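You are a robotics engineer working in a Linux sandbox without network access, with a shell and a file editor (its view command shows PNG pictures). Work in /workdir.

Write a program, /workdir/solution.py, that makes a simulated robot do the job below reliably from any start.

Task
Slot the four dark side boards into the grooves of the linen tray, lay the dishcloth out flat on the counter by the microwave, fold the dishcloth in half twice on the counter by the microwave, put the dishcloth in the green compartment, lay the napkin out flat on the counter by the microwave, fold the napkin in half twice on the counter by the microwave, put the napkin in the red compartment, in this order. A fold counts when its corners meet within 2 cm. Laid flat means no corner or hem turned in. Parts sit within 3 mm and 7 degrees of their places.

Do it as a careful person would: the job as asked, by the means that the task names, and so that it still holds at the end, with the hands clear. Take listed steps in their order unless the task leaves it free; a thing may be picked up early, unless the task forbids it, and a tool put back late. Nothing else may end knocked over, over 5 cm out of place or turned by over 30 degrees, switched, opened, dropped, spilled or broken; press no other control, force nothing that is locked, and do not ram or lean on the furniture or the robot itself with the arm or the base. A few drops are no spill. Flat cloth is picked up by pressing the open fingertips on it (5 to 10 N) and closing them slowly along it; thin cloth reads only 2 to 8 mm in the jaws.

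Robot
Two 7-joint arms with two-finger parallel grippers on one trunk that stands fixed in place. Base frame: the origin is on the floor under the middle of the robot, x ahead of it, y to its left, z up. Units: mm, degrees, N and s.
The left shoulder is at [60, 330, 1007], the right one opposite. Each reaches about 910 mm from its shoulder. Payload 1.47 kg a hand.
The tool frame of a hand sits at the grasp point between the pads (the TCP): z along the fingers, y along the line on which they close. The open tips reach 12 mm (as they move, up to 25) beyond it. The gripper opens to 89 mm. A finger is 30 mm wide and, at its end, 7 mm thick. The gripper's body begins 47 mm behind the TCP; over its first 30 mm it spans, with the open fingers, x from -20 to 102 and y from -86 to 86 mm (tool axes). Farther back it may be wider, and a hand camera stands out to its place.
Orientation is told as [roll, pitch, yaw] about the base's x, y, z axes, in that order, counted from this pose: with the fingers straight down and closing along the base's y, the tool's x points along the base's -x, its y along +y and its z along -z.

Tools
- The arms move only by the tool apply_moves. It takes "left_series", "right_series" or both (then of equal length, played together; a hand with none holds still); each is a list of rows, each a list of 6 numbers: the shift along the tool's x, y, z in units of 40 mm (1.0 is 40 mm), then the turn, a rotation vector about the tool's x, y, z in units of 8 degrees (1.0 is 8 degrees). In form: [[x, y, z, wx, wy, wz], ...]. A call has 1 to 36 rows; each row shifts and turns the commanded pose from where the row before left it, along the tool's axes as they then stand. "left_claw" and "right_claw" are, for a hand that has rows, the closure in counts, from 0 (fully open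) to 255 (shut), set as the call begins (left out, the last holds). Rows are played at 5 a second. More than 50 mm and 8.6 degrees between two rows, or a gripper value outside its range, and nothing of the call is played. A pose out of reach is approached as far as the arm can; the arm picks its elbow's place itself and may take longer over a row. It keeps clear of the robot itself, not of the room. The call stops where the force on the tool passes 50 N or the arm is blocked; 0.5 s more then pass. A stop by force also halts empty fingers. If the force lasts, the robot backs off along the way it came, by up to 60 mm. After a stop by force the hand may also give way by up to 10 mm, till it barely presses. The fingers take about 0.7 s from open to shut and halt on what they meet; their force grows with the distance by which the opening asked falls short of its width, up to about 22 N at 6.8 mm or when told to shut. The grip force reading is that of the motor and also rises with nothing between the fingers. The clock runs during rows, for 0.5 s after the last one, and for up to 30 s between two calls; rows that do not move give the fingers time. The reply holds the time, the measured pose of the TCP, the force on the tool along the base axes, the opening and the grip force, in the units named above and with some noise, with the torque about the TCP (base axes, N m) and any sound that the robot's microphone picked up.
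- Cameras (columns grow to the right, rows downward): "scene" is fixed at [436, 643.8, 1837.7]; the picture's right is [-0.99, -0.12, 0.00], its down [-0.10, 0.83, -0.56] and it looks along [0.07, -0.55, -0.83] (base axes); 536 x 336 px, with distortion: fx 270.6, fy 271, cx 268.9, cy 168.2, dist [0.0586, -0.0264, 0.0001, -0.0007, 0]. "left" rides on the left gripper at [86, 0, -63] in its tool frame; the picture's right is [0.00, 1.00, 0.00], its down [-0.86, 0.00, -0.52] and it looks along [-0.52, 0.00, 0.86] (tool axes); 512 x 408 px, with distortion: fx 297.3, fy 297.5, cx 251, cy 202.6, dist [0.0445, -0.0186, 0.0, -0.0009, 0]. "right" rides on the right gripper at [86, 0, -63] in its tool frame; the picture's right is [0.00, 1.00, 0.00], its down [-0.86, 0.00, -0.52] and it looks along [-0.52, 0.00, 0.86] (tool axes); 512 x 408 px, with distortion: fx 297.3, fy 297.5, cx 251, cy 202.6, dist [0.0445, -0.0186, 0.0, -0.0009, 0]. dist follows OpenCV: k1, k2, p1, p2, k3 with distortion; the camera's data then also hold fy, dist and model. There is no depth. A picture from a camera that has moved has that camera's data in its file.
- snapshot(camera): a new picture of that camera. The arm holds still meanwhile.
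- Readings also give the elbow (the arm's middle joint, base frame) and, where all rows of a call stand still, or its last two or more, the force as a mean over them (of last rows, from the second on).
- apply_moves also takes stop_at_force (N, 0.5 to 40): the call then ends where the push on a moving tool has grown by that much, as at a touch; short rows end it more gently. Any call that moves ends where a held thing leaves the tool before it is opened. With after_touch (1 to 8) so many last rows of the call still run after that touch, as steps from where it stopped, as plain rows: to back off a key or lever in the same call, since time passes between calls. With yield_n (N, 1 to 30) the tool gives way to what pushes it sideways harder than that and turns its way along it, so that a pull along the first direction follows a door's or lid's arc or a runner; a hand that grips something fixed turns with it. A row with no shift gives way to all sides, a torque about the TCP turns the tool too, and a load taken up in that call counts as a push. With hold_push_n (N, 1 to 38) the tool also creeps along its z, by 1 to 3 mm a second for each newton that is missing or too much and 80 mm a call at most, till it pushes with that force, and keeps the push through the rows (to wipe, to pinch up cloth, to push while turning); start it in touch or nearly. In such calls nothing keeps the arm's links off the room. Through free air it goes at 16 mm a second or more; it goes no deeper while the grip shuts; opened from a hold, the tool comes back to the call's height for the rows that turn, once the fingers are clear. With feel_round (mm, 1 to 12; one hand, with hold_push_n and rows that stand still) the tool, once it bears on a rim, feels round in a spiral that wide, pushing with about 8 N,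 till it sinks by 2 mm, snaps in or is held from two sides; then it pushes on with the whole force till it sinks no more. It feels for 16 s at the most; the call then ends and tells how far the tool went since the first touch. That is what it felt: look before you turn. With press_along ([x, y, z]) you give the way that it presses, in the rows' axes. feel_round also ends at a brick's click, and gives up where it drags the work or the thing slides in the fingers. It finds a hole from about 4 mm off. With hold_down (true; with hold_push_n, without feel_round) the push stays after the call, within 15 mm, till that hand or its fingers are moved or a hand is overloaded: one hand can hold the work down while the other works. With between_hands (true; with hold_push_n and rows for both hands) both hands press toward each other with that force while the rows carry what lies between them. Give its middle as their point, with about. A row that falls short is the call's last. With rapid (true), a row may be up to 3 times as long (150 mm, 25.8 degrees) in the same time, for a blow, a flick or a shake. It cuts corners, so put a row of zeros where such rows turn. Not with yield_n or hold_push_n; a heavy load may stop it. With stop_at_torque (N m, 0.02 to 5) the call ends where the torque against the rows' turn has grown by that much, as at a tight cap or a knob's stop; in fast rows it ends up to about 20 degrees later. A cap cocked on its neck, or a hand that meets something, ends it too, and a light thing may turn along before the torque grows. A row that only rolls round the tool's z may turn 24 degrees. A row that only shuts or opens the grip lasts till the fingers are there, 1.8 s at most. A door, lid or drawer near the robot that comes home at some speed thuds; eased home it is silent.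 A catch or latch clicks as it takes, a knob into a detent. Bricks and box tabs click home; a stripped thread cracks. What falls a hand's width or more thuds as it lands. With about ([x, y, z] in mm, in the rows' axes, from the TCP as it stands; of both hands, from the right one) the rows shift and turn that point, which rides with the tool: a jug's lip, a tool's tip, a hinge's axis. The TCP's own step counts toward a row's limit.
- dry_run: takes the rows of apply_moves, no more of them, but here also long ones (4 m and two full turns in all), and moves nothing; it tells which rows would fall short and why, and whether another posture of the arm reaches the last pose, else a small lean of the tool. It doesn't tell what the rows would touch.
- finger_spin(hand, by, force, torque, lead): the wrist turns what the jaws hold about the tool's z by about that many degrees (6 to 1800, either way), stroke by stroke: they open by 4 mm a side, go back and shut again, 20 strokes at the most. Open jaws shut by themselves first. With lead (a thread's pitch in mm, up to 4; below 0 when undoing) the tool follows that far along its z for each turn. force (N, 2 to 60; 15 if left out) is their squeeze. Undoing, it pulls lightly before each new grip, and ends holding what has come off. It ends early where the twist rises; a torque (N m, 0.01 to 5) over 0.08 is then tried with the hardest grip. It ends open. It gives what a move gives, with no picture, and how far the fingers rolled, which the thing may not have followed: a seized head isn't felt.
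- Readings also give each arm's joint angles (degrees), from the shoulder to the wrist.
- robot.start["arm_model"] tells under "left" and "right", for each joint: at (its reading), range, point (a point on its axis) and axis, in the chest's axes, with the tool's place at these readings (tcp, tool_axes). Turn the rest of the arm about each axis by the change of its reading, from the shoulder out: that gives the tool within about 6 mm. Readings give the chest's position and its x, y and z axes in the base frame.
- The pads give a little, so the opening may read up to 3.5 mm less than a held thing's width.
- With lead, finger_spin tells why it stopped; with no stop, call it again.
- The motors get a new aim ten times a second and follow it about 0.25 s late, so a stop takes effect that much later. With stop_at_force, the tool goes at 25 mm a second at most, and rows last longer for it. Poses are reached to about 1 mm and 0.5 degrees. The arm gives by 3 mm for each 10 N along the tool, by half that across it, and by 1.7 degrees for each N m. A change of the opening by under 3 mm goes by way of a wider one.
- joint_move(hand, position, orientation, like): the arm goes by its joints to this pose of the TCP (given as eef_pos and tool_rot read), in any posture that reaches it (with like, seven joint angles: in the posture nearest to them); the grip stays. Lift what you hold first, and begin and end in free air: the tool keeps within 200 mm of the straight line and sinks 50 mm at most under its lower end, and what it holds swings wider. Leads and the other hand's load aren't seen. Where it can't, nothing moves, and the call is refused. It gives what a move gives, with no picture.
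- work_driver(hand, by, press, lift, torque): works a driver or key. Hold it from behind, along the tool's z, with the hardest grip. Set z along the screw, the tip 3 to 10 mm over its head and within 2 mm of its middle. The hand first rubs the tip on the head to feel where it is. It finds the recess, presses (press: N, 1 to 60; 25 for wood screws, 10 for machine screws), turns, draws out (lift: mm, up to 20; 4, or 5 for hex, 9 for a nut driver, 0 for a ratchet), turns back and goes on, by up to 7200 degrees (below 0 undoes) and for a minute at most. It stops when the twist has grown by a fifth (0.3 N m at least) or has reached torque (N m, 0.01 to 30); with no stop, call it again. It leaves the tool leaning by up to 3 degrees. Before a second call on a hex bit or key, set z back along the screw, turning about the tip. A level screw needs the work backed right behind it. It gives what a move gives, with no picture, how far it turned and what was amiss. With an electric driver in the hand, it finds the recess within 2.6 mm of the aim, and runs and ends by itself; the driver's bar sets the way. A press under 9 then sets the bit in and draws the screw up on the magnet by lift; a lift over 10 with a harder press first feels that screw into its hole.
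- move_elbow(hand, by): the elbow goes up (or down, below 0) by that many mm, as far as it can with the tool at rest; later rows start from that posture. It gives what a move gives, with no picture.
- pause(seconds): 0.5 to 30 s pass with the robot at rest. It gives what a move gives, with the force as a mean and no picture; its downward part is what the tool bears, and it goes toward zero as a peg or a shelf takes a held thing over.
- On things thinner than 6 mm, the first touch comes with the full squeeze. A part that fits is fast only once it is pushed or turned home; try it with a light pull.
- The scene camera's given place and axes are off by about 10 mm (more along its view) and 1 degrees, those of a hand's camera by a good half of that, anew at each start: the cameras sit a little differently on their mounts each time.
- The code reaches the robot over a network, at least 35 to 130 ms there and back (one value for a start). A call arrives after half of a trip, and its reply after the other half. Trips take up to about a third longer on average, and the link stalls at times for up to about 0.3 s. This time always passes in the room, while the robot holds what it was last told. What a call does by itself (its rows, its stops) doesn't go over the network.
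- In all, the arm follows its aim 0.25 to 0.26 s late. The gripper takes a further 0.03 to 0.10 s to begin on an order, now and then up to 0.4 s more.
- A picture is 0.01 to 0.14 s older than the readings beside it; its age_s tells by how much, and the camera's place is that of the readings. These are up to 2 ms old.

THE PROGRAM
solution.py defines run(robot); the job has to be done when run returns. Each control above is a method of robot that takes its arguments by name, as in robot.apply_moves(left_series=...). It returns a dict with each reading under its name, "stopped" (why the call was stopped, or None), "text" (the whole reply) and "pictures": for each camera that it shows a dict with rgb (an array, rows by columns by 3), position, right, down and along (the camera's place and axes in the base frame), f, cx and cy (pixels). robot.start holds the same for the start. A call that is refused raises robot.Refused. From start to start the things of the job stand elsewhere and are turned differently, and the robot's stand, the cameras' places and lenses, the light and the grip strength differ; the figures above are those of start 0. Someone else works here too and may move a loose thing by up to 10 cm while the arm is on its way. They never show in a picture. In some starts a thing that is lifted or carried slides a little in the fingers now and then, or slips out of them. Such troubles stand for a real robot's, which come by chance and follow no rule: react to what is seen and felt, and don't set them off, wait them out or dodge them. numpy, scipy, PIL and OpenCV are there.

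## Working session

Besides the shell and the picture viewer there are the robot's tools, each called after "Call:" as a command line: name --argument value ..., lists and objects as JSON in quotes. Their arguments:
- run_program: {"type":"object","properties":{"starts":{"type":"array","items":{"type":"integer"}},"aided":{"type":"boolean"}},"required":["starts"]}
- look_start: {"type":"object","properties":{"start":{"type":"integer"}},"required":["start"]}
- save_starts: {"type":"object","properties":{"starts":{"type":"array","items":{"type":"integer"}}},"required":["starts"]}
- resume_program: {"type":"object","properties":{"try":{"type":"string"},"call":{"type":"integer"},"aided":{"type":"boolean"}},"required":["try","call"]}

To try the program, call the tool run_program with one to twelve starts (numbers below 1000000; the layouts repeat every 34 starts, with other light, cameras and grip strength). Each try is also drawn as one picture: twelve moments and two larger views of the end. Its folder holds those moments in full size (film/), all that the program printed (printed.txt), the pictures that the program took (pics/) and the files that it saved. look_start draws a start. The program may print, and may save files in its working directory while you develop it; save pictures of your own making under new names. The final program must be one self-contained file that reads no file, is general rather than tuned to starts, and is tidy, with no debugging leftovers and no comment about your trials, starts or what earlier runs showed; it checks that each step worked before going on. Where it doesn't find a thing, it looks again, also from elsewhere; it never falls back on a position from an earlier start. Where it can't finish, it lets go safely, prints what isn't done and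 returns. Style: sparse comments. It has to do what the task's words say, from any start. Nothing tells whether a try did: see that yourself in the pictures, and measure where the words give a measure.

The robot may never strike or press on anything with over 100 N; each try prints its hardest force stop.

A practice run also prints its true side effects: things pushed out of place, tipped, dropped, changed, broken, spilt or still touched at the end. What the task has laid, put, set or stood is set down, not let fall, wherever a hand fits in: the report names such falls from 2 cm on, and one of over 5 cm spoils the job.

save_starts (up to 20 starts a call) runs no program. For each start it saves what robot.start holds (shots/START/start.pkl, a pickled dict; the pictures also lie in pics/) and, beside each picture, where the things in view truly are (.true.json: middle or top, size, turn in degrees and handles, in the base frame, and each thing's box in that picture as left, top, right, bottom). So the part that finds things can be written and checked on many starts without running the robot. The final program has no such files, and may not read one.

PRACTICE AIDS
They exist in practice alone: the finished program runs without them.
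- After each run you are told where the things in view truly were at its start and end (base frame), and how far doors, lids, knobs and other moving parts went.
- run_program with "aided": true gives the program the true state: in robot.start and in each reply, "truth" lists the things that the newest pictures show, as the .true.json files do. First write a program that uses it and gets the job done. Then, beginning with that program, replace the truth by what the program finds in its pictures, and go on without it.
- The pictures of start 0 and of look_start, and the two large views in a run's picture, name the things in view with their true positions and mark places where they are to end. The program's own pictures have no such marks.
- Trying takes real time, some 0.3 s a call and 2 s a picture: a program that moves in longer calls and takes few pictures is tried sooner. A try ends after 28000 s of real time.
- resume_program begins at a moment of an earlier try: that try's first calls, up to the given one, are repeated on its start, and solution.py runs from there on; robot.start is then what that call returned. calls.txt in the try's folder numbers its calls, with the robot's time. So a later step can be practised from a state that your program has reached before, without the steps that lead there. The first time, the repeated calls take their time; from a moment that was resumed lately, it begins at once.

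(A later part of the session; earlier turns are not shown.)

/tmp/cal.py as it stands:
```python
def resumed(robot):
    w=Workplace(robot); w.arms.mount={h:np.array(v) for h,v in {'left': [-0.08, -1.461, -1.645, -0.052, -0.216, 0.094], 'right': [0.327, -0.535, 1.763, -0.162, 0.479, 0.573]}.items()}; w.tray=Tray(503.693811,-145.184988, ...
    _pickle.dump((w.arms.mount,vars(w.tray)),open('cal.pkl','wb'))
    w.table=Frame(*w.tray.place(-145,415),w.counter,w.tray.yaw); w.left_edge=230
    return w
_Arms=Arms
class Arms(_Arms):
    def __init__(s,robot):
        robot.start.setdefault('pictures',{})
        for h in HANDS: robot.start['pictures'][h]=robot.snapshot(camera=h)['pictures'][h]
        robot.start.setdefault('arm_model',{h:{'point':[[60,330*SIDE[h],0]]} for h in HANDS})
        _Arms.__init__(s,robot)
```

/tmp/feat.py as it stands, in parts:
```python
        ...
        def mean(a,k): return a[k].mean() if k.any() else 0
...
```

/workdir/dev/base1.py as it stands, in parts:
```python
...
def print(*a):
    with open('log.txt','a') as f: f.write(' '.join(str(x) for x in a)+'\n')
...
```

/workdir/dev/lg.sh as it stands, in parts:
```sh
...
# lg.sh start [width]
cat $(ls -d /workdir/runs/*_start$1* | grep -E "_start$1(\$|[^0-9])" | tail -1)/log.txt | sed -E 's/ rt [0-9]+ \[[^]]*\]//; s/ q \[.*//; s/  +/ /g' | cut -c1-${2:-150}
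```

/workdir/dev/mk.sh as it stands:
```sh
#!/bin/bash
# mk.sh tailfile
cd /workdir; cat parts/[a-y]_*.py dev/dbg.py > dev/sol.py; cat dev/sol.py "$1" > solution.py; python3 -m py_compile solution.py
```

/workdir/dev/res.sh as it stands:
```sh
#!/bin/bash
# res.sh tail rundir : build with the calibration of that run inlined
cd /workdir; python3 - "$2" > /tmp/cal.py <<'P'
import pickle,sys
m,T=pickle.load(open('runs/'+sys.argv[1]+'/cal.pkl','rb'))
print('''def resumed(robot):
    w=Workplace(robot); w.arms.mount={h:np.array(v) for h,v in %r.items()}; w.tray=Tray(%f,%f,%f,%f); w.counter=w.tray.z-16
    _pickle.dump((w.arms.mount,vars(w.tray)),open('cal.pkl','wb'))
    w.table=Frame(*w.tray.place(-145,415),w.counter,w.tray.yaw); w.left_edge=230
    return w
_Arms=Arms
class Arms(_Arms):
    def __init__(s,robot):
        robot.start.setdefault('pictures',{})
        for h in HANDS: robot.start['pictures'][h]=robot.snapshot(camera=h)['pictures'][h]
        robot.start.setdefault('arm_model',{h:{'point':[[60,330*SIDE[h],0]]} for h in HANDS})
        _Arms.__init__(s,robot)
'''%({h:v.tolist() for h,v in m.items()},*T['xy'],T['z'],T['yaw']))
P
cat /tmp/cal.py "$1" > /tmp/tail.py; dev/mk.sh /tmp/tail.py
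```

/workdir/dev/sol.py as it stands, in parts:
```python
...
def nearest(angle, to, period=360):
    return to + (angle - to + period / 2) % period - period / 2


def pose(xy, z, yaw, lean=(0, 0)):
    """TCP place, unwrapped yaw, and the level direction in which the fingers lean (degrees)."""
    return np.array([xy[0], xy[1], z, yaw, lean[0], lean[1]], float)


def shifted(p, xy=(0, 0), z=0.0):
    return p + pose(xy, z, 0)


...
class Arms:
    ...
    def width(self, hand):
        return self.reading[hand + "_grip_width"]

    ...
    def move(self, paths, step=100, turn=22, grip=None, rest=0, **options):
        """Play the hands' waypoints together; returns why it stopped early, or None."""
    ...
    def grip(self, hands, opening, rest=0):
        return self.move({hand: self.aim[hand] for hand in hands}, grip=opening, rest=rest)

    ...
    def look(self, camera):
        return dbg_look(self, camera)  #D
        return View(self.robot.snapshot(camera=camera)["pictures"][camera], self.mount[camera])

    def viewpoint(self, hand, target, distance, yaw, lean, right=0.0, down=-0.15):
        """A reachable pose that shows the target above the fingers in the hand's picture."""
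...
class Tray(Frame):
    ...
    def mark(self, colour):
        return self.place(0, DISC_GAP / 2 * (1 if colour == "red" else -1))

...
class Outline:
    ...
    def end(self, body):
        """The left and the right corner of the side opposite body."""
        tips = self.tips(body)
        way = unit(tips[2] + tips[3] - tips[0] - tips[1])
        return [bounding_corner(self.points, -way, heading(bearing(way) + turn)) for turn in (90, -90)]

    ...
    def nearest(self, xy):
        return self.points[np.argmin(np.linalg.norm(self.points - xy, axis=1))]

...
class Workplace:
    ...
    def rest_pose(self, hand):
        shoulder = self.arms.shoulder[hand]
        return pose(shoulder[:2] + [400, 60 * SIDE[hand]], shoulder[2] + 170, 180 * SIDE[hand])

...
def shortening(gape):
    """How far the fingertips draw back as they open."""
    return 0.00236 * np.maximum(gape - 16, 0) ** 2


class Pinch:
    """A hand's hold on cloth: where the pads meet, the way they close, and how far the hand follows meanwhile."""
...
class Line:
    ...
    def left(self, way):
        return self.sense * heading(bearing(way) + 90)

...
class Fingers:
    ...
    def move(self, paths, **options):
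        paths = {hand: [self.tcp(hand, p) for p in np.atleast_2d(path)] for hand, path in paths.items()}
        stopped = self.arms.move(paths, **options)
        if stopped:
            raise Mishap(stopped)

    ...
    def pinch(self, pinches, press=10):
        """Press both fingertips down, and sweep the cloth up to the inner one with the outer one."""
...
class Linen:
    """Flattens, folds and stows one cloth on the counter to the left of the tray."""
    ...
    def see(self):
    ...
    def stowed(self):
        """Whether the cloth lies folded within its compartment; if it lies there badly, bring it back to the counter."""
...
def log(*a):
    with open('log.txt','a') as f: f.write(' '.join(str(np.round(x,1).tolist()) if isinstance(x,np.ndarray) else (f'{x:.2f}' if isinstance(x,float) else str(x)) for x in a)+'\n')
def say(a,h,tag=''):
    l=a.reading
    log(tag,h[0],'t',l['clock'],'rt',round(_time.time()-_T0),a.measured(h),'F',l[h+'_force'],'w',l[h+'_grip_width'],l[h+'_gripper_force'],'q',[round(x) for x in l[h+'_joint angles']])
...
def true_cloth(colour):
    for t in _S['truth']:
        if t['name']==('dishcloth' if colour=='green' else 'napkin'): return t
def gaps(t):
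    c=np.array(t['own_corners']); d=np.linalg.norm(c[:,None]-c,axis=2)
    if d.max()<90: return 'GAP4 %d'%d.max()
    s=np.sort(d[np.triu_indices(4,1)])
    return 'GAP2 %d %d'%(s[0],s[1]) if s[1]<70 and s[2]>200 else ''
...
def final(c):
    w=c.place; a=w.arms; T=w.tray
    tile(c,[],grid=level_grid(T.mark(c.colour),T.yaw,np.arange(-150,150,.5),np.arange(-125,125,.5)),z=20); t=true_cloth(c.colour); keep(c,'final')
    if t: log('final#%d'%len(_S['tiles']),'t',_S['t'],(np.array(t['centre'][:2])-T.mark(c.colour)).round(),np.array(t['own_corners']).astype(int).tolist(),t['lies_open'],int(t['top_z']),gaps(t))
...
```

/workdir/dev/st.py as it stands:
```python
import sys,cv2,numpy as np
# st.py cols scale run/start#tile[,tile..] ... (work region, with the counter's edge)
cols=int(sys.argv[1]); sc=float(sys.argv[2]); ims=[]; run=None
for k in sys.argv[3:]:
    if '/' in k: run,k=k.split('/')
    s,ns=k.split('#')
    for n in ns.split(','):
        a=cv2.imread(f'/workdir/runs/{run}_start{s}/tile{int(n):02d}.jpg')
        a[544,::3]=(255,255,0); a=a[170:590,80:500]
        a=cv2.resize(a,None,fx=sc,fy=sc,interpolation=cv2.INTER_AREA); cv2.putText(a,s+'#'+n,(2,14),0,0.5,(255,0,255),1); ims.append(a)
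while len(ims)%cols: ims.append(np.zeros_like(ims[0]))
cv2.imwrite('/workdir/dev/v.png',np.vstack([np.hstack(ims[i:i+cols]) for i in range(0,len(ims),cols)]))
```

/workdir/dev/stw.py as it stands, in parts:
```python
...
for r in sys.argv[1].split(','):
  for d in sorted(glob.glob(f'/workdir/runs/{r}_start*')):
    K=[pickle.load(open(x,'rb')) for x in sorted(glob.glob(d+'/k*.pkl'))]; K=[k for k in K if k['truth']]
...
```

```bash
cd /workdir && for s in 69 71 72 73 74 76 77 82 84 89 98 101; do echo -n "$s: "; grep -E "^calib" runs/056_start$s/log.txt | cut -d' ' -f2- | tr '\n' '|'; grep "^pressed" runs/056_start$s/log.txt | awk '{printf "%s ",$2}'; grep "^offset" runs/056_start$s/log.txt | sed -E 's/offset (\[[^]]*\]).*inhand (.*)/\1/' | tr -d ' \n'; echo; done; ls runs/056_start84/pics | head -20 | tr '\n' ' '
```

```text
69: left 12 [504.0, -146.7] 925.69 0.14 [-5.4, -1.0, -2.6, 0.5, 0.2, 0.2] 0.28|right 12 [505.0, -146.1] 926.35 -0.21 [-2.2, -1.6, 1.4, -0.1, -0.1, -0.0] 0.33|-0.0 0.2 0.3 0.3 [0.2,0.6][0.1,0.4][-0.2,0.7][1.3,0.1]
71: left 12 [553.2, -95.1] 925.59 0.08 [-3.8, 5.0, -2.1, 0.2, 0.1, -0.3] 0.19|right 12 [553.7, -95.9] 926.38 0.00 [1.1, -5.0, -0.5, 0.5, -0.4, -0.0] 0.17|0.3 0.3 0.2 0.1 [-0.0,-0.4][0.2,0.0][-0.2,0.1][-0.1,-0.1]
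72: left 11 [504.6, -144.9] 925.45 0.00 [-5.4, 2.1, 3.0, -0.1, 0.7, 0.2] 0.20|right 12 [503.2, -144.3] 926.74 -0.00 [-3.4, -0.8, 1.5, 0.2, -0.3, 0.1] 0.20|0.1 0.1 0.1 0.2 [0.1,-0.1][0.2,0.0][-0.2,0.0][0.2,0.0]
73: left 12 [453.7, -94.0] 926.46 -0.02 [0.2, 0.8, -6.7, 0.6, -0.2, -0.2] 0.21|right 12 [452.9, -95.0] 926.36 0.01 [3.7, 3.5, -14.3, -1.0, -0.8, 0.2] 0.18|-0.0 -0.2 -0.2 -0.1 [-0.2,-0.1][0.2,-0.4][0.0,0.3][-0.1,0.3]
74: left 10 [504.2, -146.3] 926.40 -0.04 [0.3, 1.0, 2.2, -0.3, -0.8, -0.3] 0.26|right 12 [504.9, -145.8] 927.10 0.02 [4.1, -2.4, -3.8, -0.4, 0.6, -0.2] 0.22|-0.6 -0.5 -0.6 -0.4 [-0.0,0.3][-0.0,-0.2][0.5,-0.4][-0.0,0.2][0.1,0.5]
76: left 12 [553.5, -95.3] 924.85 0.06 [-9.3, -5.4, -3.6, 0.3, 0.7, -0.3] 0.21|right 12 [554.2, -94.5] 926.28 0.01 [7.7, 2.5, -6.1, 0.1, -0.2, 0.1] 0.26|0.5 0.8 0.5 0.7 [0.4,-0.6][0.1,-0.7][0.2,-0.3][0.1,-0.3][0.3,0.0][0.0,-0.0]
77: left 11 [504.6, -145.1] 926.79 -0.00 [-1.8, -1.0, 7.1, -0.0, 0.5, -0.1] 0.18|right 12 [503.9, -144.8] 926.54 -0.02 [-3.8, 1.6, 3.8, -0.6, -0.2, -0.4] 0.18|-0.6 -0.7 -0.5 -0.4 [0.4,0.2][0.6,0.5][0.0,0.2][0.2,0.0]
82: left 12 [453.4, -194.5] 926.04 -0.06 [3.1, 3.3, -13.3, -0.5, -0.2, -0.5] 0.19|right 12 [453.7, -195.4] 925.83 0.01 [-5.1, 5.7, 9.5, -0.0, 0.2, 0.2] 0.16|0.2 0.3 0.3 0.3 [-0.0,-0.0][0.3,0.2][0.1,0.0][0.3,-0.0][-0.3,-0.2][0.3,-0.1][0.3,-0.2][0.4,-0.4]
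84: left 11 [503.9, -144.5] 929.42 -0.02 [3.0, 1.5, 2.0, 0.2, -0.1, -0.1] 0.32|right 12 [505.0, -144.4] 926.13 0.01 [0.6, 3.4, 2.2, -0.4, -0.1, 0.4] 0.32|-1.8 -1.7 [-0.5,0.1][-0.1,0.2][0.6,0.4][0.1,0.4]
89: left 11 [503.7, -144.8] 926.94 0.02 [-0.5, 2.3, -4.0, -0.2, 0.3, 0.2] 0.26|right 12 [502.9, -145.5] 926.90 0.05 [1.8, -0.2, -1.4, -0.2, -0.1, -0.0] 0.21|-0.6 -0.6 -0.6 [-0.2,-0.7][0.5,-1.1][-0.8,-0.4]
98: left 12 [454.6, -95.1] 925.75 0.04 [-3.0, 3.4, -4.9, -0.3, 0.0, 0.2] 0.18|right 12 [454.9, -94.0] 925.85 0.06 [-2.7, -1.4, 2.5, 0.0, 0.3, 0.2] 0.23|0.5 0.4 0.3 0.5 [-0.1,-0.2][0.2,-0.4][0.2,-0.0][-0.3,-0.1]
101: left 10 [503.2, -45.3] 925.80 -0.01 [3.8, -1.5, 3.4, -0.3, -0.2, 0.0] 0.17|right 12 [504.0, -46.0] 925.89 0.01 [7.7, 1.4, 0.3, -0.2, 0.2, 0.2] 0.17|0.4 0.5 0.4 0.3 [-0.1,-0.5][0.3,-0.1][0.1,-0.3][-0.1,-0.0][0.1,0.3][-0.2,-0.0]
000_left.json 000_left.png 000_right.json 000_right.png 000_scene.json 000_scene.png 003_left.json 003_left.png 006_left.json 006_left.png 008_left.json 008_left.png 010_left.json 010_left.png 012_left.json 012_left.png 015_left.json 015_left.png 018_right.json 018_right.png 
```

```bash
cd /workdir && sed -n 29,46p runs/056_start84/calls.txt | cut -c1-160; ls runs/056_start84/pics/*right.png | sed -n 7,16p | xargs -n1 basename | tr '\n' ' '; python3 -c "
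import cv2,numpy as np,glob
f=sorted(glob.glob('runs/056_start84/pics/*right.png')); l=sorted(glob.glob('runs/056_start84/pics/*left.png'))
I=[cv2.resize(cv2.imread(x),None,fx=.8,fy=.8,interpolation=cv2.INTER_AREA) for x in (l[1],l[4],f[4],f[8],f[9],f[11])]
cv2.imwrite('dev/v.png',np.vstack([np.hstack(I[:3]),np.hstack(I[3:])]))"
```

```text
29 28.3 s apply_moves
30 28.4 s snapshot
31 32.8 s apply_moves
32 33.0 s snapshot
33 35.6 s apply_moves
34 36.6 s apply_moves
35 38.2 s apply_moves
36 39.2 s apply_moves
37 40.7 s apply_moves
38 40.8 s snapshot
39 42.0 s apply_moves
40 42.1 s snapshot
41 46.2 s apply_moves
42 46.3 s snapshot
43 48.8 s apply_moves
44 54.4 s apply_moves
45 56.0 s apply_moves
46 57.0 s apply_moves
030_right.png 032_right.png 034_right.png 037_right.png 044_right.png 046_right.png 049_right.png 056_right.png 059_right.png 061_right.png 
```

View /workdir/dev/v.png

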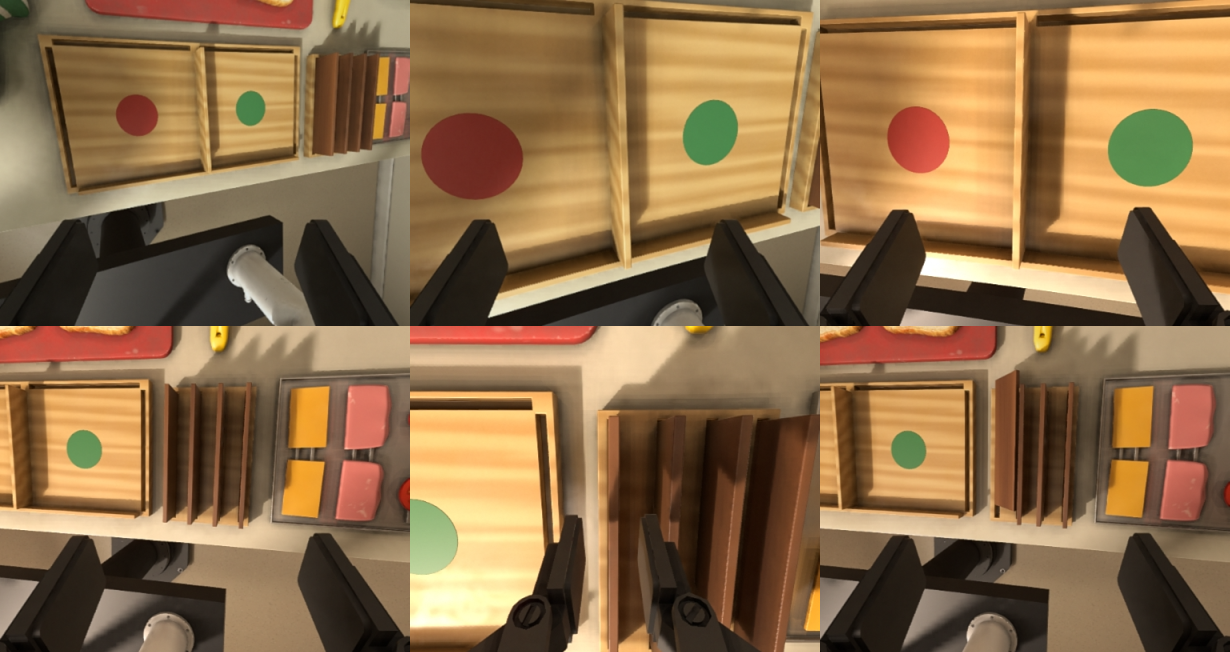

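```bash
cd /workdir && ls runs/056_start84 | grep -vE "^(k[0-9]|tile|w[0-9])" | tr '\n' ' '; sed -n 31,38p runs/056_start69/calls.txt | tr '\n' ';'; cat > dev/t_e19.py <<'E'
def trial(robot):
    w=resumed(robot); a=w.arms; h='right'
    def shot(n): cv2.imwrite('c%d.jpg'%n,a.look(h).rgb[...,::-1]); say(a,h,'EXP'); log([t['centre'] for t in _S['truth'] if t['name']=='side board'][:1])
    shot(0); a.grip([h],0); log(a.reading['text'][:300]); shot(1)
    a.move({h:shifted(a.aim[h],z=16)},step=6); shot(2); a.move({h:shifted(a.aim[h],z=56)},step=30); shot(3)
E
dev/res.sh dev/t_e19.py 056_start84
```

```text
cal.pkl calls.txt film film.png log.txt pics printed.txt solution.py 31 32.2 s apply_moves;32 32.3 s snapshot;33 34.9 s apply_moves;34 36.3 s apply_moves;35 38.0 s apply_moves;36 40.6 s apply_moves;37 40.7 s snapshot;38 41.8 s apply_moves;
```

Call:
resume_program --try "056_start84" --call 33 --aided true

```text
start 84: the program ran to its end; ended at 40 s after 9 calls; force stops 0; side effects: none; picture: runs/057_start84/film.png
truly, at the start (base frame, mm): side board middle [497.0, -388.0, 942.0], turned 0.0 degrees; side board middle [497.0, -422.0, 942.0], turned 0.0 degrees; side board middle [497.0, -456.0, 942.0], turned 0.0 degrees; side board middle [496.0, -490.0, 942.0], turned 0.0 degrees; dishcloth middle [631.0, 150.0, 929.0], its own corners [[591.0, 243.0, 929.0], [699.0, 179.0, 911.0], [693.0, 146.0, 920.0], [516.0, 171.0, 911.0]], 26% lying open; counter by the microwave top [630.0, 250.0, 910.0], turned -90.0 degrees; green compartment top [502.0, -242.0, 926.0], turned -90.0 degrees; napkin middle [775.0, 393.0, 933.0], its own corners [[786.0, 369.0, 911.0], [751.0, 288.0, 913.0], [796.0, 324.0, 911.0], [776.0, 477.0, 911.0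]], 20% lying open; red compartment top [502.0, -48.0, 926.0], turned -90.0 degrees; linen tray middle [505.0, -145.0, 933.0], turned -90.0 degrees; slotted rack middle [497.0, -439.0, 918.0], turned -90.0 degrees
truly, at the end (base frame, mm): side board middle [509.0, -404.0, 945.0], turned 0.0 degrees; side board middle [497.0, -425.0, 942.0], turned 0.0 degrees; side board middle [497.0, -455.0, 942.0], turned 0.0 degrees; side board middle [497.0, -489.0, 942.0], turned 0.0 degrees; dishcloth middle [631.0, 150.0, 929.0], its own corners [[591.0, 243.0, 929.0], [699.0, 179.0, 911.0], [693.0, 146.0, 920.0], [516.0, 171.0, 911.0]], 26% lying open; counter by the microwave top [630.0, 250.0, 910.0], turned -90.0 degrees; green compartment top [502.0, -242.0, 926.0], turned -90.0 degrees; napkin middle [775.0, 393.0, 933.0], its own corners [[786.0, 369.0, 911.0], [751.0, 288.0, 913.0], [796.0, 324.0, 911.0], [776.0, 477.0, 911.0]], 20% lying open; red compartment top [502.0, -48.0, 926.0], turned -90.0 degrees; slotted rack middle [497.0, -438.0, 918.0], turned -90.0 degrees; cheddar strip middle [457.0, -572.0, 920.0], turned -2.0 degrees; cheddar strip middle [553.0, -572.0, 920.0], turned 2.0 degrees; bread slice middle [712.0, -269.0, 928.0]; linen tray middle [505.0, -145.0, 933.0], turned -90.0 degrees; ham strip middle [457.0, -644.0, 921.0], turned -2.0 degrees; ham strip middle [553.0, -644.0, 921.0], turned 2.0 degrees
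truly, parts that move: microwave power dial turns from 0 (shut) to 180 (open) degrees: 180 at the start, 180 to 180 on the way, 180 at the end; middle cabinet drawer slides from 0 (shut) to 475 (open) mm: 0 at the start, 0 to 0 on the way, 0 at the end
```

```bash
cd /workdir; cut -c1-200 runs/057_start84/log.txt
```

```text
EXP r t 35.60 rt 51 [503.7, -387.2, 974.0, -179.9, 20.1, 0.1] F [0.2, 0.1, -0.8] w 26.30 0.10 q [45, -27, -50, 139, -28, 41, 13]
[[497.0, -388.0, 942.0]]
clock: 37.2
left_eef_pos: [462.5, 391.9, 1176.7]
left_tool_rot: [0.0, -0.2, -179.9]
left_force: [0.6, 0.6, 0.0]
left_mean force: [0.05, -0.17, -0.09]
left_moment: [0.01, -0.02, -0.03]
left_grip_width: 88.8
left_gripper_force: 0.0
left_joint angles: [35.3, -12.9, -36.6, 92.7, -7.7, 97.8, -1.6]
left_e
EXP r t 37.20 rt 54 [503.8, -387.4, 974.4, -180.0, 20.2, 0.1] F [-0.4, -0.8, 0.9] w 6.00 26.80 q [45, -27, -50, 139, -28, 41, 13]
[[497.0, -387.0, 942.0]]
EXP r t 38.50 rt 58 [505.0, -386.7, 991.4, -179.9, 20.2, 0.1] F [-0.3, -0.6, -0.7] w 6.00 27.00 q [44, -28, -48, 137, -28, 44, 13]
[[498.0, -387.0, 959.0]]
EXP r t 39.60 rt 61 [503.5, -388.5, 1047.4, -179.9, 20.2, 0.1] F [0.2, -0.7, -0.3] w 0.10 23.10 q [45, -32, -45, 130, -27, 55, 13]
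[[509.0, -404.0, 945.0]]
```

```bash
cd /workdir && python3 dev/fs.py 056 | cut -c1-170 | sed 's/ P z/ z/'; python3 dev/stw.py 056 | cut -c1-200
```

```text
D z1,1,1,1 56/71#9 L276 far 265,-49 3,5,2 near -22,-36,4 7,2,-1 h20/19 w[3.0,2.8] || G4/12 2,8,-2 6,7,8 2,6,8 h25/18 w[7.0,4.6] F G4/31
D z1,1,1,1 56/76#7 L273 far 254,-41 7,2,2 near -15,-49,-26 -3,4,20 h16/20 w[3.6,9.7] || G2/6/18 6,2,2 -263,-8,-27 -247,-16,-33 h11/16 w[3.4,2.7]
D z1,1,1,7 56/72#7 L273 far 264,8 0,-1,2 near -22,7,-2 3,2,1 h19/21 w[2.4,2.5] || G4/4 1,2,-1 2,2,3 1,2,1 h21/23 w[5.3,4.3] F G4/8
D z1,1,4,1 56/98#7 L273 far 263,-55 -3,3,5 near -21,-41,-6 2,-15,2 h18/22 w[4.9,8.1] || G4/22 7,8,-4 -8,-6,5 -8,10,2
D z1,1,5,1 56/69#5 L279 far 269,14 -4,-1,3 near -18,10,1 1,7,0 h19/20 w[2.8,2.1] || G4/8 2,-2,-3 1,4,3 1,-2,2 h17/21 w[3.6,4.1] F G4/7
D z1,1,5,1 56/73#11 L277 far 261,-37 2,3,2 near -25,-45,-2 6,3,0 h22/19 w[3.0,3.2] || G4/16 -1,2,-4 -2,-6,10 -3,-6,9 h18/16 w[6.0,4.6] F G4/19
D z1,1,6,1 56/89#7 L276 far 266,3 -2,2,0 near -21,5,-2 0,6,1 h20/22 w[2.9,2.9] || G4/7 1,2,-1 5,5,1 6,2,-1 h23/24 w[6.2,3.5]
D z1,1,7,1 56/101#5 L279 far 266,-54 -4,2,2 near -15,-43,0 -5,3,1 h20/23 w[3.2,2.1] || G4/9 8,4,-3 5,6,1 9,4,-1 h24/25 w[6.7,4.4] F G4/10
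D z1,1,8,2 56/74#10 L273 far 264,14 1,0,6 near -22,10,3 9,3,-1 h22/18 w[2.6,3.7] || G4/11 -1,0,-5 1,-3,5 -1,-5,5 h25/22 w[10.9,9.1]
D z1,7,1,6 56/84#8 L281 far 261,8 -5,2,0 near -21,16,-4 -5,-7,1 h24/24 w[2.8,2.6] || G4/16 8,4,-1 7,7,8 10,13,4 h25/23 w[5.0,4.2] F G4/17
D z3,1,6,1 56/82#12 L274 far 264,57 -3,3,2 near -22,61,-5 6,0,4 h20/17 w[3.3,12.2] || G4/13 6,4,-4 -1,5,7 -2,5,5 h20/21 w[4.8,10.9] F G4/15
D z4,5,6,1 56/77#18 L278 far 250,0 10,4,0 near -16,-10,-27 -8,18,26 h20/20 w[2.1,8.5] || G2/9/24 9,3,1 -261,15,-24 -250,0,-40 h13/20 w[1.8,3.5]
N z1,10,1,1 56/73#22 L286 far 274,-44 -2,2,0 near -8,-39,-15 -10,2,6 h15/19 w[7.6,2.3] || G4/7 -1,-1,0 1,3,6 3,2,1 h17/22 w[2.6,3.0] F G4/7
N z1,14,1,1 56/84#19 L285 far 273,9 -3,4,0 near -13,9,-15 -8,4,10 h17/19 w[1.9,2.0] || G4/11 -1,-1,-1 4,6,6 4,4,-1 h18/21 w[4.6,2.6] F G4/12
N z1,15,1,1 56/72#19 L277 far 276,10 -9,-2,-2 near -7,15,-14 -10,5,13 h15/20 w[2.9,2.1] || G4/10 10,0,2 3,2,8 6,0,5 h22/23 w[3.6,3.6] F G4/7
N z1,2,1,1 56/69#16 L284 far 280,14 0,3,0 near -13,14,-8 0,3,9 h14/18 w[2.5,3.5] || G4/9 -1,-1,0 0,8,4 -1,1,1 h21/22 w[3.1,3.6] F G4/63
N z1,4,1,1 56/101#16 L285 far 276,-52 2,2,0 near -16,-41,-9 0,4,6 h14/20 w[2.1,3.1] || G4/5 0,-2,0 3,2,3 1,-2,2 h18/23 w[4.4,3.5] F G4/7
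N z1,8,1,6 56/82#26 L284
N z1,9,1,1 56/71#24 L287 far 280,-51 -1,6,-1 near -12,-34,-8 -2,5,9 h14/19 w[2.1,2.3] || G4/12 0,5,0 4,9,7 1,5,1 h20/21 w[3.2,0.0] F G4/12
56/101 see -22,0,6 -18,-3,4 -27,-5,-3 -19,-2,-2 | held 20,20 16,18 22,13 13,19 w[4.0,3.7] | F 6,-1,12 9,-3,9 0,-7,7 5,0,5
56/101 see -17,0,-1 -18,-4,-4 -16,-2,-10 -17,-3,-11 | held 19,29 19,24 19,25 17,23 w[3.3,3.5] | F 6,0,5 4,-4,5 0,-3,4 0,-4,3
56/69 see -15,0,12 -16,-6,11 -17,-4,10 -15,-7,7 | held 14,33 14,27 13,29 9,27 w[3.6,4.1] | F 4,0,11 3,-6,10 0,-5,8 3,-6,6
56/69 see -24,0,-2 -23,-7,-7 -21,-7,-8 -22,-8,-10 | held 27,34 28,27 26,26 23,24 w[3.1,3.2] | F 63,0,5 1,-6,3 0,-8,2 0,-9,1
56/71 see -27,-14,-10 -26,-15,-12 -7,-9,-22 -7,0,-24 | held 42,11 37,12 6,21 9,26 w[4.7,5.2] | F 2,-20,31 0,-17,31 10,-6,4 0,0,9
56/71 see -23,0,-8 -20,-4,-16 -19,-8,-19 -17,-4,-20 | held 15,28 16,24 14,16 13,20 w[2.9,3.0] | F 8,0,9 3,-3,4 0,-8,4 2,-5,4
56/72 see -20,0,1 -22,0,-1 -16,-2,-11 -15,-1,-13 | held 19,30 16,28 16,26 15,28 w[3.8,4.3] | F 7,0,6 3,-2,6 0,-4,3 0,-2,1
56/72 see -24,0,0 -20,-2,-3 -21,-2,-12 -16,-1,-6 | held 26,28 19,23 23,23 15,27 w[3.5,3.6] | F 5,-1,21 4,-4,18 0,-3,19 5,0,15
56/73 see -14,-8,15 -15,-8,13 -11,-2,5 -13,0,1 | held 23,21 19,22 16,27 13,30 w[4.1,4.6] | F 0,-10,22 2,-10,19 0,-4,12 0,0,5
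56/73 see -18,0,-3 -13,-2,-8 -15,-4,-10 -15,-5,-11 | held 15,33 14,30 14,27 13,26 w[2.6,3.0] | F 4,0,6 4,-2,2 0,-4,2 0,-3,1
56/82 see -25,-5,6 -23,-4,5 -21,-4,1 -13,0,-7 | held 32,19 28,20 25,18 14,24 w[4.0,3.9] | F 0,-5,15 0,-5,13 0,-4,8 5,0,1
56/84 see -19,-6,14 -15,0,11 -25,-13,4 -17,-9,5 | held 20,23 15,27 22,12 12,18 w[3.7,4.2] | F 11,-2,20 12,0,14 0,-13,11 8,-10,10
56/84 see -18,0,1 -14,-4,-8 -18,-7,-10 -19,-8,-11 | held 18,29 17,28 19,22 19,22 w[3.2,2.6] | F 7,0,8 6,-3,1 0,-7,2 0,-7,1
```

```bash
cd /workdir && python3 dev/st.py 6 0.52 056/71#13,14 74#14,15 82#16,17 89#11,12 76#7,9 77#18,20; cat > dev/sc.py <<'E'
import sys,glob,re,ast,numpy as np
# sc.py runs [starts]: every scoop: corners at the near-left before, after shut and after lifting
OFF={**{k:(50,50) for k in (3,7,8,12,20,23,25)},**{k:(-50,50) for k in (5,15,30)},14:(-50,-50),33:(0,100)}
f=lambda C:' '.join(','.join('%d'%x for x in c) for c in C)
for r in sys.argv[1].split(','):
  for d in sorted(glob.glob(f'/workdir/runs/{r}_start*')):
    s=int(d.split('start')[-1]); o=np.array([*OFF.get(s%34,(0,0)),0])+[360,270,910]; out=None
    if len(sys.argv)>2 and str(s) not in sys.argv[2].split(','): continue
    for l in open(d+'/log.txt'):
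        m=re.search(r'(\[\[.*?\]\])',l)
        if l.startswith('see#') and m: C=np.array(ast.literal_eval(m.group(1)))-o; n=l.split()[0][3:]
        elif l.startswith('  ends'): I=[np.argmax(C[:,:2]@w) for w in((-1,-1),(1,-1),(1,1),(-1,1))]; I=[I[1],I[0],I[3],I[2]]
        elif l.startswith('  hem left'): hl=[float(x) for x in l.split()[2:]]
        elif l.startswith('  hem right'): hr=[float(x) for x in l.split()[2:]]
        elif l.startswith('  w shut') and m:
            D=np.array(ast.literal_eval(m.group(1)))-o; J=[i for i in I if C[i,0]<60]; y=[0,int(hl[0]),0]
            print(('\n%d%s'%(s,n)),f(C[J]-y),'h%d(%d)/%d(%d)'%(*hl[2:],*hr[2:]),'>',f(D[J]-y),l[m.end():].split('] [[')[0].replace(' ','')+']',end='')
        elif re.match(r'NOTE \d',l): print(' stay',l.split()[1],end='')
E
python3 dev/sc.py 056 71,74,82,89
```

```text
71#11 -22,-1,4 -15,1,3 h20(11)/19(16) > -13,-1,21 -11,1,21 [3.0,2.8] stay 34
71#14 -30,-4,-5 -26,-2,-3 -10,0,-26 -11,-8,-23 h25(21)/18(21) > -21,-6,28 -19,-3,28 -4,-8,1 -7,-8,5 [7.0,4.6] stay 2351
71#15 -29,-8,-25 -29,-5,-24 -11,2,-31 -5,-7,-22 h24(35)/19(39) > -31,-28,-5 -30,-28,-3 -12,-12,-22 -13,-25,-21 [0.0,10.1]
71#16 -27,-15,-12 -28,-14,-10 -8,0,-24 -8,-9,-22 h27(22)/26(19) > -23,-16,35 -25,-17,40 -7,-3,10 -7,-8,9 [4.7,5.5] stay 244
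71#26 -12,-3,-8 -14,2,1 h14(11)/19(16) > -8,-2,13 -7,1,13 [2.1,2.3] stay 0
71#29 -19,-3,-6 -20,1,2 -21,-4,-8 -21,-7,-8 h20(15)/21(15) > -9,-6,15 -8,-2,14 -9,-7,13 -9,-11,14 [3.2,0.0]
71#31 -21,-6,-16 -24,-2,-8 -18,-6,-20 -20,-10,-19 h20(20)/19(15) > -10,-7,20 -9,-3,19 -9,-10,16 -9,-15,18 [3.6,3.0] stay 0
74#12 -22,-4,3 -13,-1,2 h22(14)/18(13) > -9,-4,21 -7,-1,20 [2.6,3.7] stay 0
74#15 -25,-7,2 -23,-5,2 -18,-3,-12 -22,-3,-2 h25(18)/22(20) > 6,-9,4 33,-2,8 -16,-7,18 -2,-4,13 [10.9,9.1] stay 0
82#14 -22,-1,-5 -16,-1,-1 h20(15)/17(17) > -15,-4,22 -17,-6,28 [3.3,12.2] stay 0
82#17 -18,-1,7 -18,-2,8 -11,-2,1 -16,-7,2 h20(11)/21(12) > -9,-2,11 -11,-4,16 -7,-5,0 -6,-8,8 [4.8,10.9] stay 1786
82#18 -17,-2,7 -19,-3,8 -7,0,1 -14,-5,5 h20(8)/19(12) > -13,-3,13 -15,-4,18 -13,-4,-4 -11,-7,8 [3.2,12.8] stay 1557
82#19 -24,-5,5 -26,-6,6 -14,-1,-7 -22,-5,1 h26(16)/21(13) > -14,-7,29 -15,-8,33 -9,-3,16 -14,-9,25 [6.6,5.7] stay 0
89#9 -21,-4,-2 -21,2,-1 h20(17)/22(19) > -13,-5,21 -15,1,25 [2.9,2.9] stay 0
89#12 -25,-2,-5 -26,3,-3 -20,-3,-22 -25,-3,-18 h23(28)/24(29) > -17,-6,28 -16,2,29 -8,-9,9 -20,-11,31 [6.2,3.5] stay 517
89#13 -29,-6,-16 -29,-1,-14 -17,-8,-22 -30,-13,-25 h23(36)/24(31) > -18,-15,24 -17,-9,25 -21,-17,-6 -18,-28,25 [3.5,7.4] stay 1613
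89#14 -30,-4,-14 -28,1,-12 -16,-9,-20 -28,-12,-25 h23(34)/24(33) > -17,-13,26 -14,-6,25 -22,-17,-4 -17,-26,26 [4.1,6.6] stay 1020
```

View /workdir/dev/v.png

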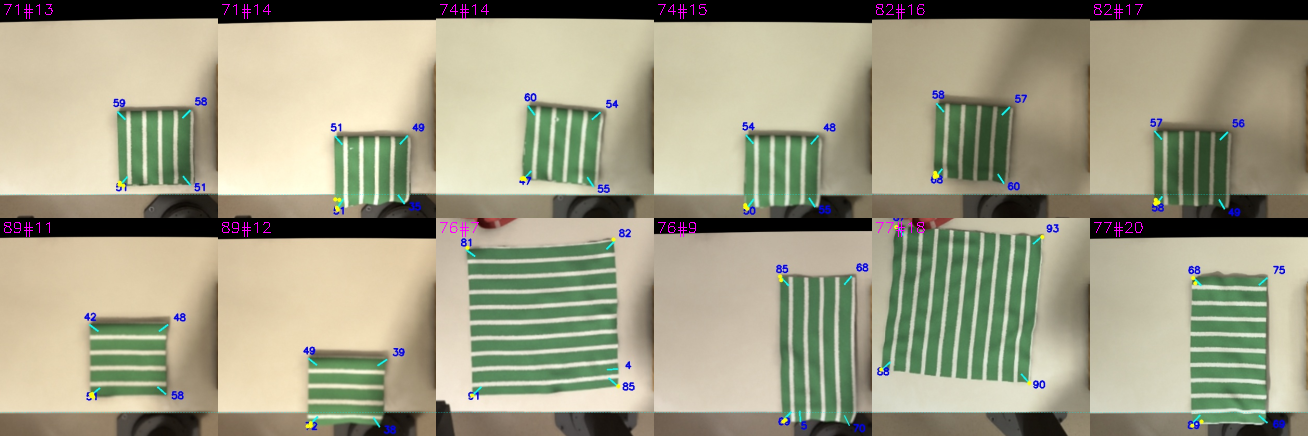

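```bash
cd /workdir && for f in dev/h_linen_old.py dev/i_linen_mid.py dev/i_linen_037.py; do echo "=== $f $(date -r $f +%H:%M)"; awk '/def stow/{p=1;print;next} /    def /{p=0} p' $f | grep -v '#D' | cut -c1-170; done; for d in $(ls -d runs/0[0-4]*_start* | awk -F_ '!s[$1]++'); do echo -n "$(basename $d | cut -c1-3) "; grep -A1 "def stow" $d/solution.py 2>/dev/null | tail -1 | cut -c9-130; echo; done | grep '"""' | uniq -f1
```

```text
=== dev/h_linen_old.py 16:13
=== dev/i_linen_mid.py 17:58
    def stow(self, outline, lead):
        """Carry the folded cloth by its last crease, and trail it in over the tray's front wall."""
        tray = self.place.tray
        tips = outline.tips(lead) - 30 * lead
        pinches = self.pair(tips[3], tips[2], -lead, (8, 32))
        self.fingers.pinch(pinches, 48, 12, True)
        self.trail(pinches, tray.mark(self.colour), -heading(tray.yaw),
                   [(along, TRAY_FLOOR + rise) for along, rise in ((130, 190), (110, 150), (33, 110), (-27, 55), (-47, 17))])
        self.fingers.let_go(HANDS, 44)
        self.part()

=== dev/i_linen_037.py 21:25
    def stow(self, outline):
        """Carry the folded cloth by all four hems, and trail it down into its compartment."""
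        tray = self.place.tray
        hem = self.narrow_hem(outline, self.way, 58)
        self.lift_layers(hem)
        self.fingers.carry(hem.lifted([(25, 175)]))
        stages = np.array([(0, 165), (55, 150), (55, 142), (55, 92), (45, 78), (15, 55), (-8, 36), (-16, 30)])
        self.fingers.carry(hem.paths(tray.mark(self.colour) - 3 * heading(tray.yaw), heading(tray.yaw), stages + (0, TRAY_FLOOR)),
                           [25, 20, 2] + [15] * 5)
        self.fingers.let_go(HANDS, 80)
        self.part()

024 """Carry the folded cloth by all four hems, and trail it down into its compartment."""
028 """Carry the folded cloth by its last crease, and trail it in over the tray's front wall."""
030 """Carry the folded cloth by all four hems, and trail it down into its compartment."""
```

```bash
cd /workdir && for d in runs/028_start* runs/029_start*; do echo -n "$(basename $d): "; grep -E "GAP4" $d/log.txt | sed -E 's/^(see|final)#([0-9]+).*GAP4 /\1\2:/' | tr '\n' ' '; echo; done | grep see; awk '/def pinch/{p=1;print;next} /    def /{p=0} p' runs/028_start*/solution.py | grep -v '#D' | head -26 | cut -c1-150; cat runs/028_start*/log.txt runs/029_start*/log.txt | grep -B6 "^final" | grep -E "^(shut|final)" | sed -E 's/ q \[.*//; s/^shut (.).* w /\1 /' | cut -c1-170 | head -20
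```

```text
029_start3: see3:56 
    def pinch(self, pinches, gape, press, at_edge):
        """Press the open fingertips on the cloth and close them; at an edge the inner one stays put."""
        arms, lead = self.arms, gape / 2 * at_edge
        starts = {p.hand: self.level(p.hand, shifted(p.raised(0), -lead * p.way)) for p in pinches}
        if any(p is None for p in starts.values()):
            raise Mishap("out of reach")
        self.move({hand: [shifted(p, z=110), shifted(p, z=25)] for hand, p in starts.items()}, step=[90, 35], grip=gape)
        self.move({hand: shifted(p, z=-0.5) for hand, p in starts.items()}, step=8)
        arms.move({hand: shifted(arms.aim[hand], z=0.3 * (arms.force(hand)[2] - press)) for hand in starts})
        for opening in (2 * gape / 3, gape / 3, 0):
            arms.move({p.hand: shifted(arms.aim[p.hand], lead / 4 * p.way, 0.1 * (arms.force(p.hand)[2] - press))
                       for p in pinches}, grip=opening)
        if not all(map(self.holds, starts)):
            raise Mishap("the pinch came up empty")

l 2.40 27.30
r 5.90 5.10
final#4 t 177.40 [6.0, -23.0] [[478, -132, 930], [538, -122, 939], [462, -227, 927], [465, -218, 939]] 0.33 958 
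l 7.30 6.40
r 9.90 27.10
final#4 t 186.90 [-8.0, 10.0] [[454, -186, 962], [451, -201, 945], [502, -273, 927], [503, -265, 929]] 0.30 962 
```

```bash
cd /workdir && grep -E "see#8 " runs/054_start35/log.txt | cut -c1-30; T=$(grep -E "see#8 " runs/054_start35/log.txt | awk '{printf "%.1f",$3}'); grep -B1 " $T s" runs/054_start35/calls.txt; cat > dev/t_e20.py <<'E'
VAR=2
def trial(robot):
    w=resumed(robot); a=w.arms; w.find_table=lambda: w.table; c=Linen(w,'green'); c.folds=2; F=c.fingers; o=c.see(); n=[0]
    def shot(tag):
        v=a.look('left'); cv2.imwrite('c%d.jpg'%n[0],v.rgb[...,::-1]); t=true_cloth('green')
        v=a.look('right'); cv2.imwrite('d%d.jpg'%n[0],v.rgb[...,::-1]); n[0]+=1; t=t or true_cloth('green')
        log('EXP',tag,a.width('left'),*((np.array(t['own_corners']).astype(int).tolist(),gaps(t),t['top_z']) if t else ()))
    way=c.ahead; apex=o.nearest(np.mean(o.end(-way),axis=0))
    a.move({'right':a.viewpoint('right',np.r_[apex-30*way,945],300,-90,(0,75),0,-0.25)})
    if VAR==2:
        at=lambda al,z,g: pose(apex+(al-g/2)*way,z-shortening(g),90)
        F.move({'left':[at(8,90,50),at(8,20,50),at(8,0.5,50),at(-6,0.5,50)]},step=[80,30,8,7],grip=50); shot('touch')
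        F.move({'left':[at(-20,16,50),at(-42,32,50)]},step=7); shot('raised')
        for g,al in ((34,-44),(18,-46),(0,-48)): F.move({'left':at(al,30,g)},grip=g)
        xy=apex-48*way
    else:
        b=30
        p=Pinch('left',apex-b*way,-way,b+(8 if VAR==1 else -6),(b+(8 if VAR==1 else -6))/2); p.yaw=90; F.pinch([p],10); xy=p.xy
    shot('shut')
    F.move({'left':[pose(xy-30*way,90,90),pose(xy-70*way,190,90)]},step=20,rest=2); shot('hung')
    T=w.tray; m=T.mark('green'); a.move({'right':a.viewpoint('right',np.r_[m,945],380,-90,(0,70),0,-0.25)})
    st=[(-125,215),(-125,165),(-95,135),(-20,70),(35,42),(70,36)]
    P=[pose(m+al*way,z,90,32*way) for al,z in st]
    F.move({'left':P[:4]},step=[25,15,15,15]); shot('draped'); F.move({'left':P[4:]},step=12); shot('laid')
    F.move({'left':shifted(P[-1],-6*way)},grip=24,rest=1); F.move({'left':[shifted(P[-1],-26*way,35),shifted(P[-1],-40*way,120)]},step=[10,30]); shot('free')
    a.move({'right':w.rest_pose('right')}); c.trail_out=lambda p:0; c.stowed(); final(c)
E
dev/res.sh dev/t_e20.py 054_start35
```

```text
see#8 t 173.70 18294 [[397, 30
96 171.4 s apply_moves
97 173.7 s joint_move
```

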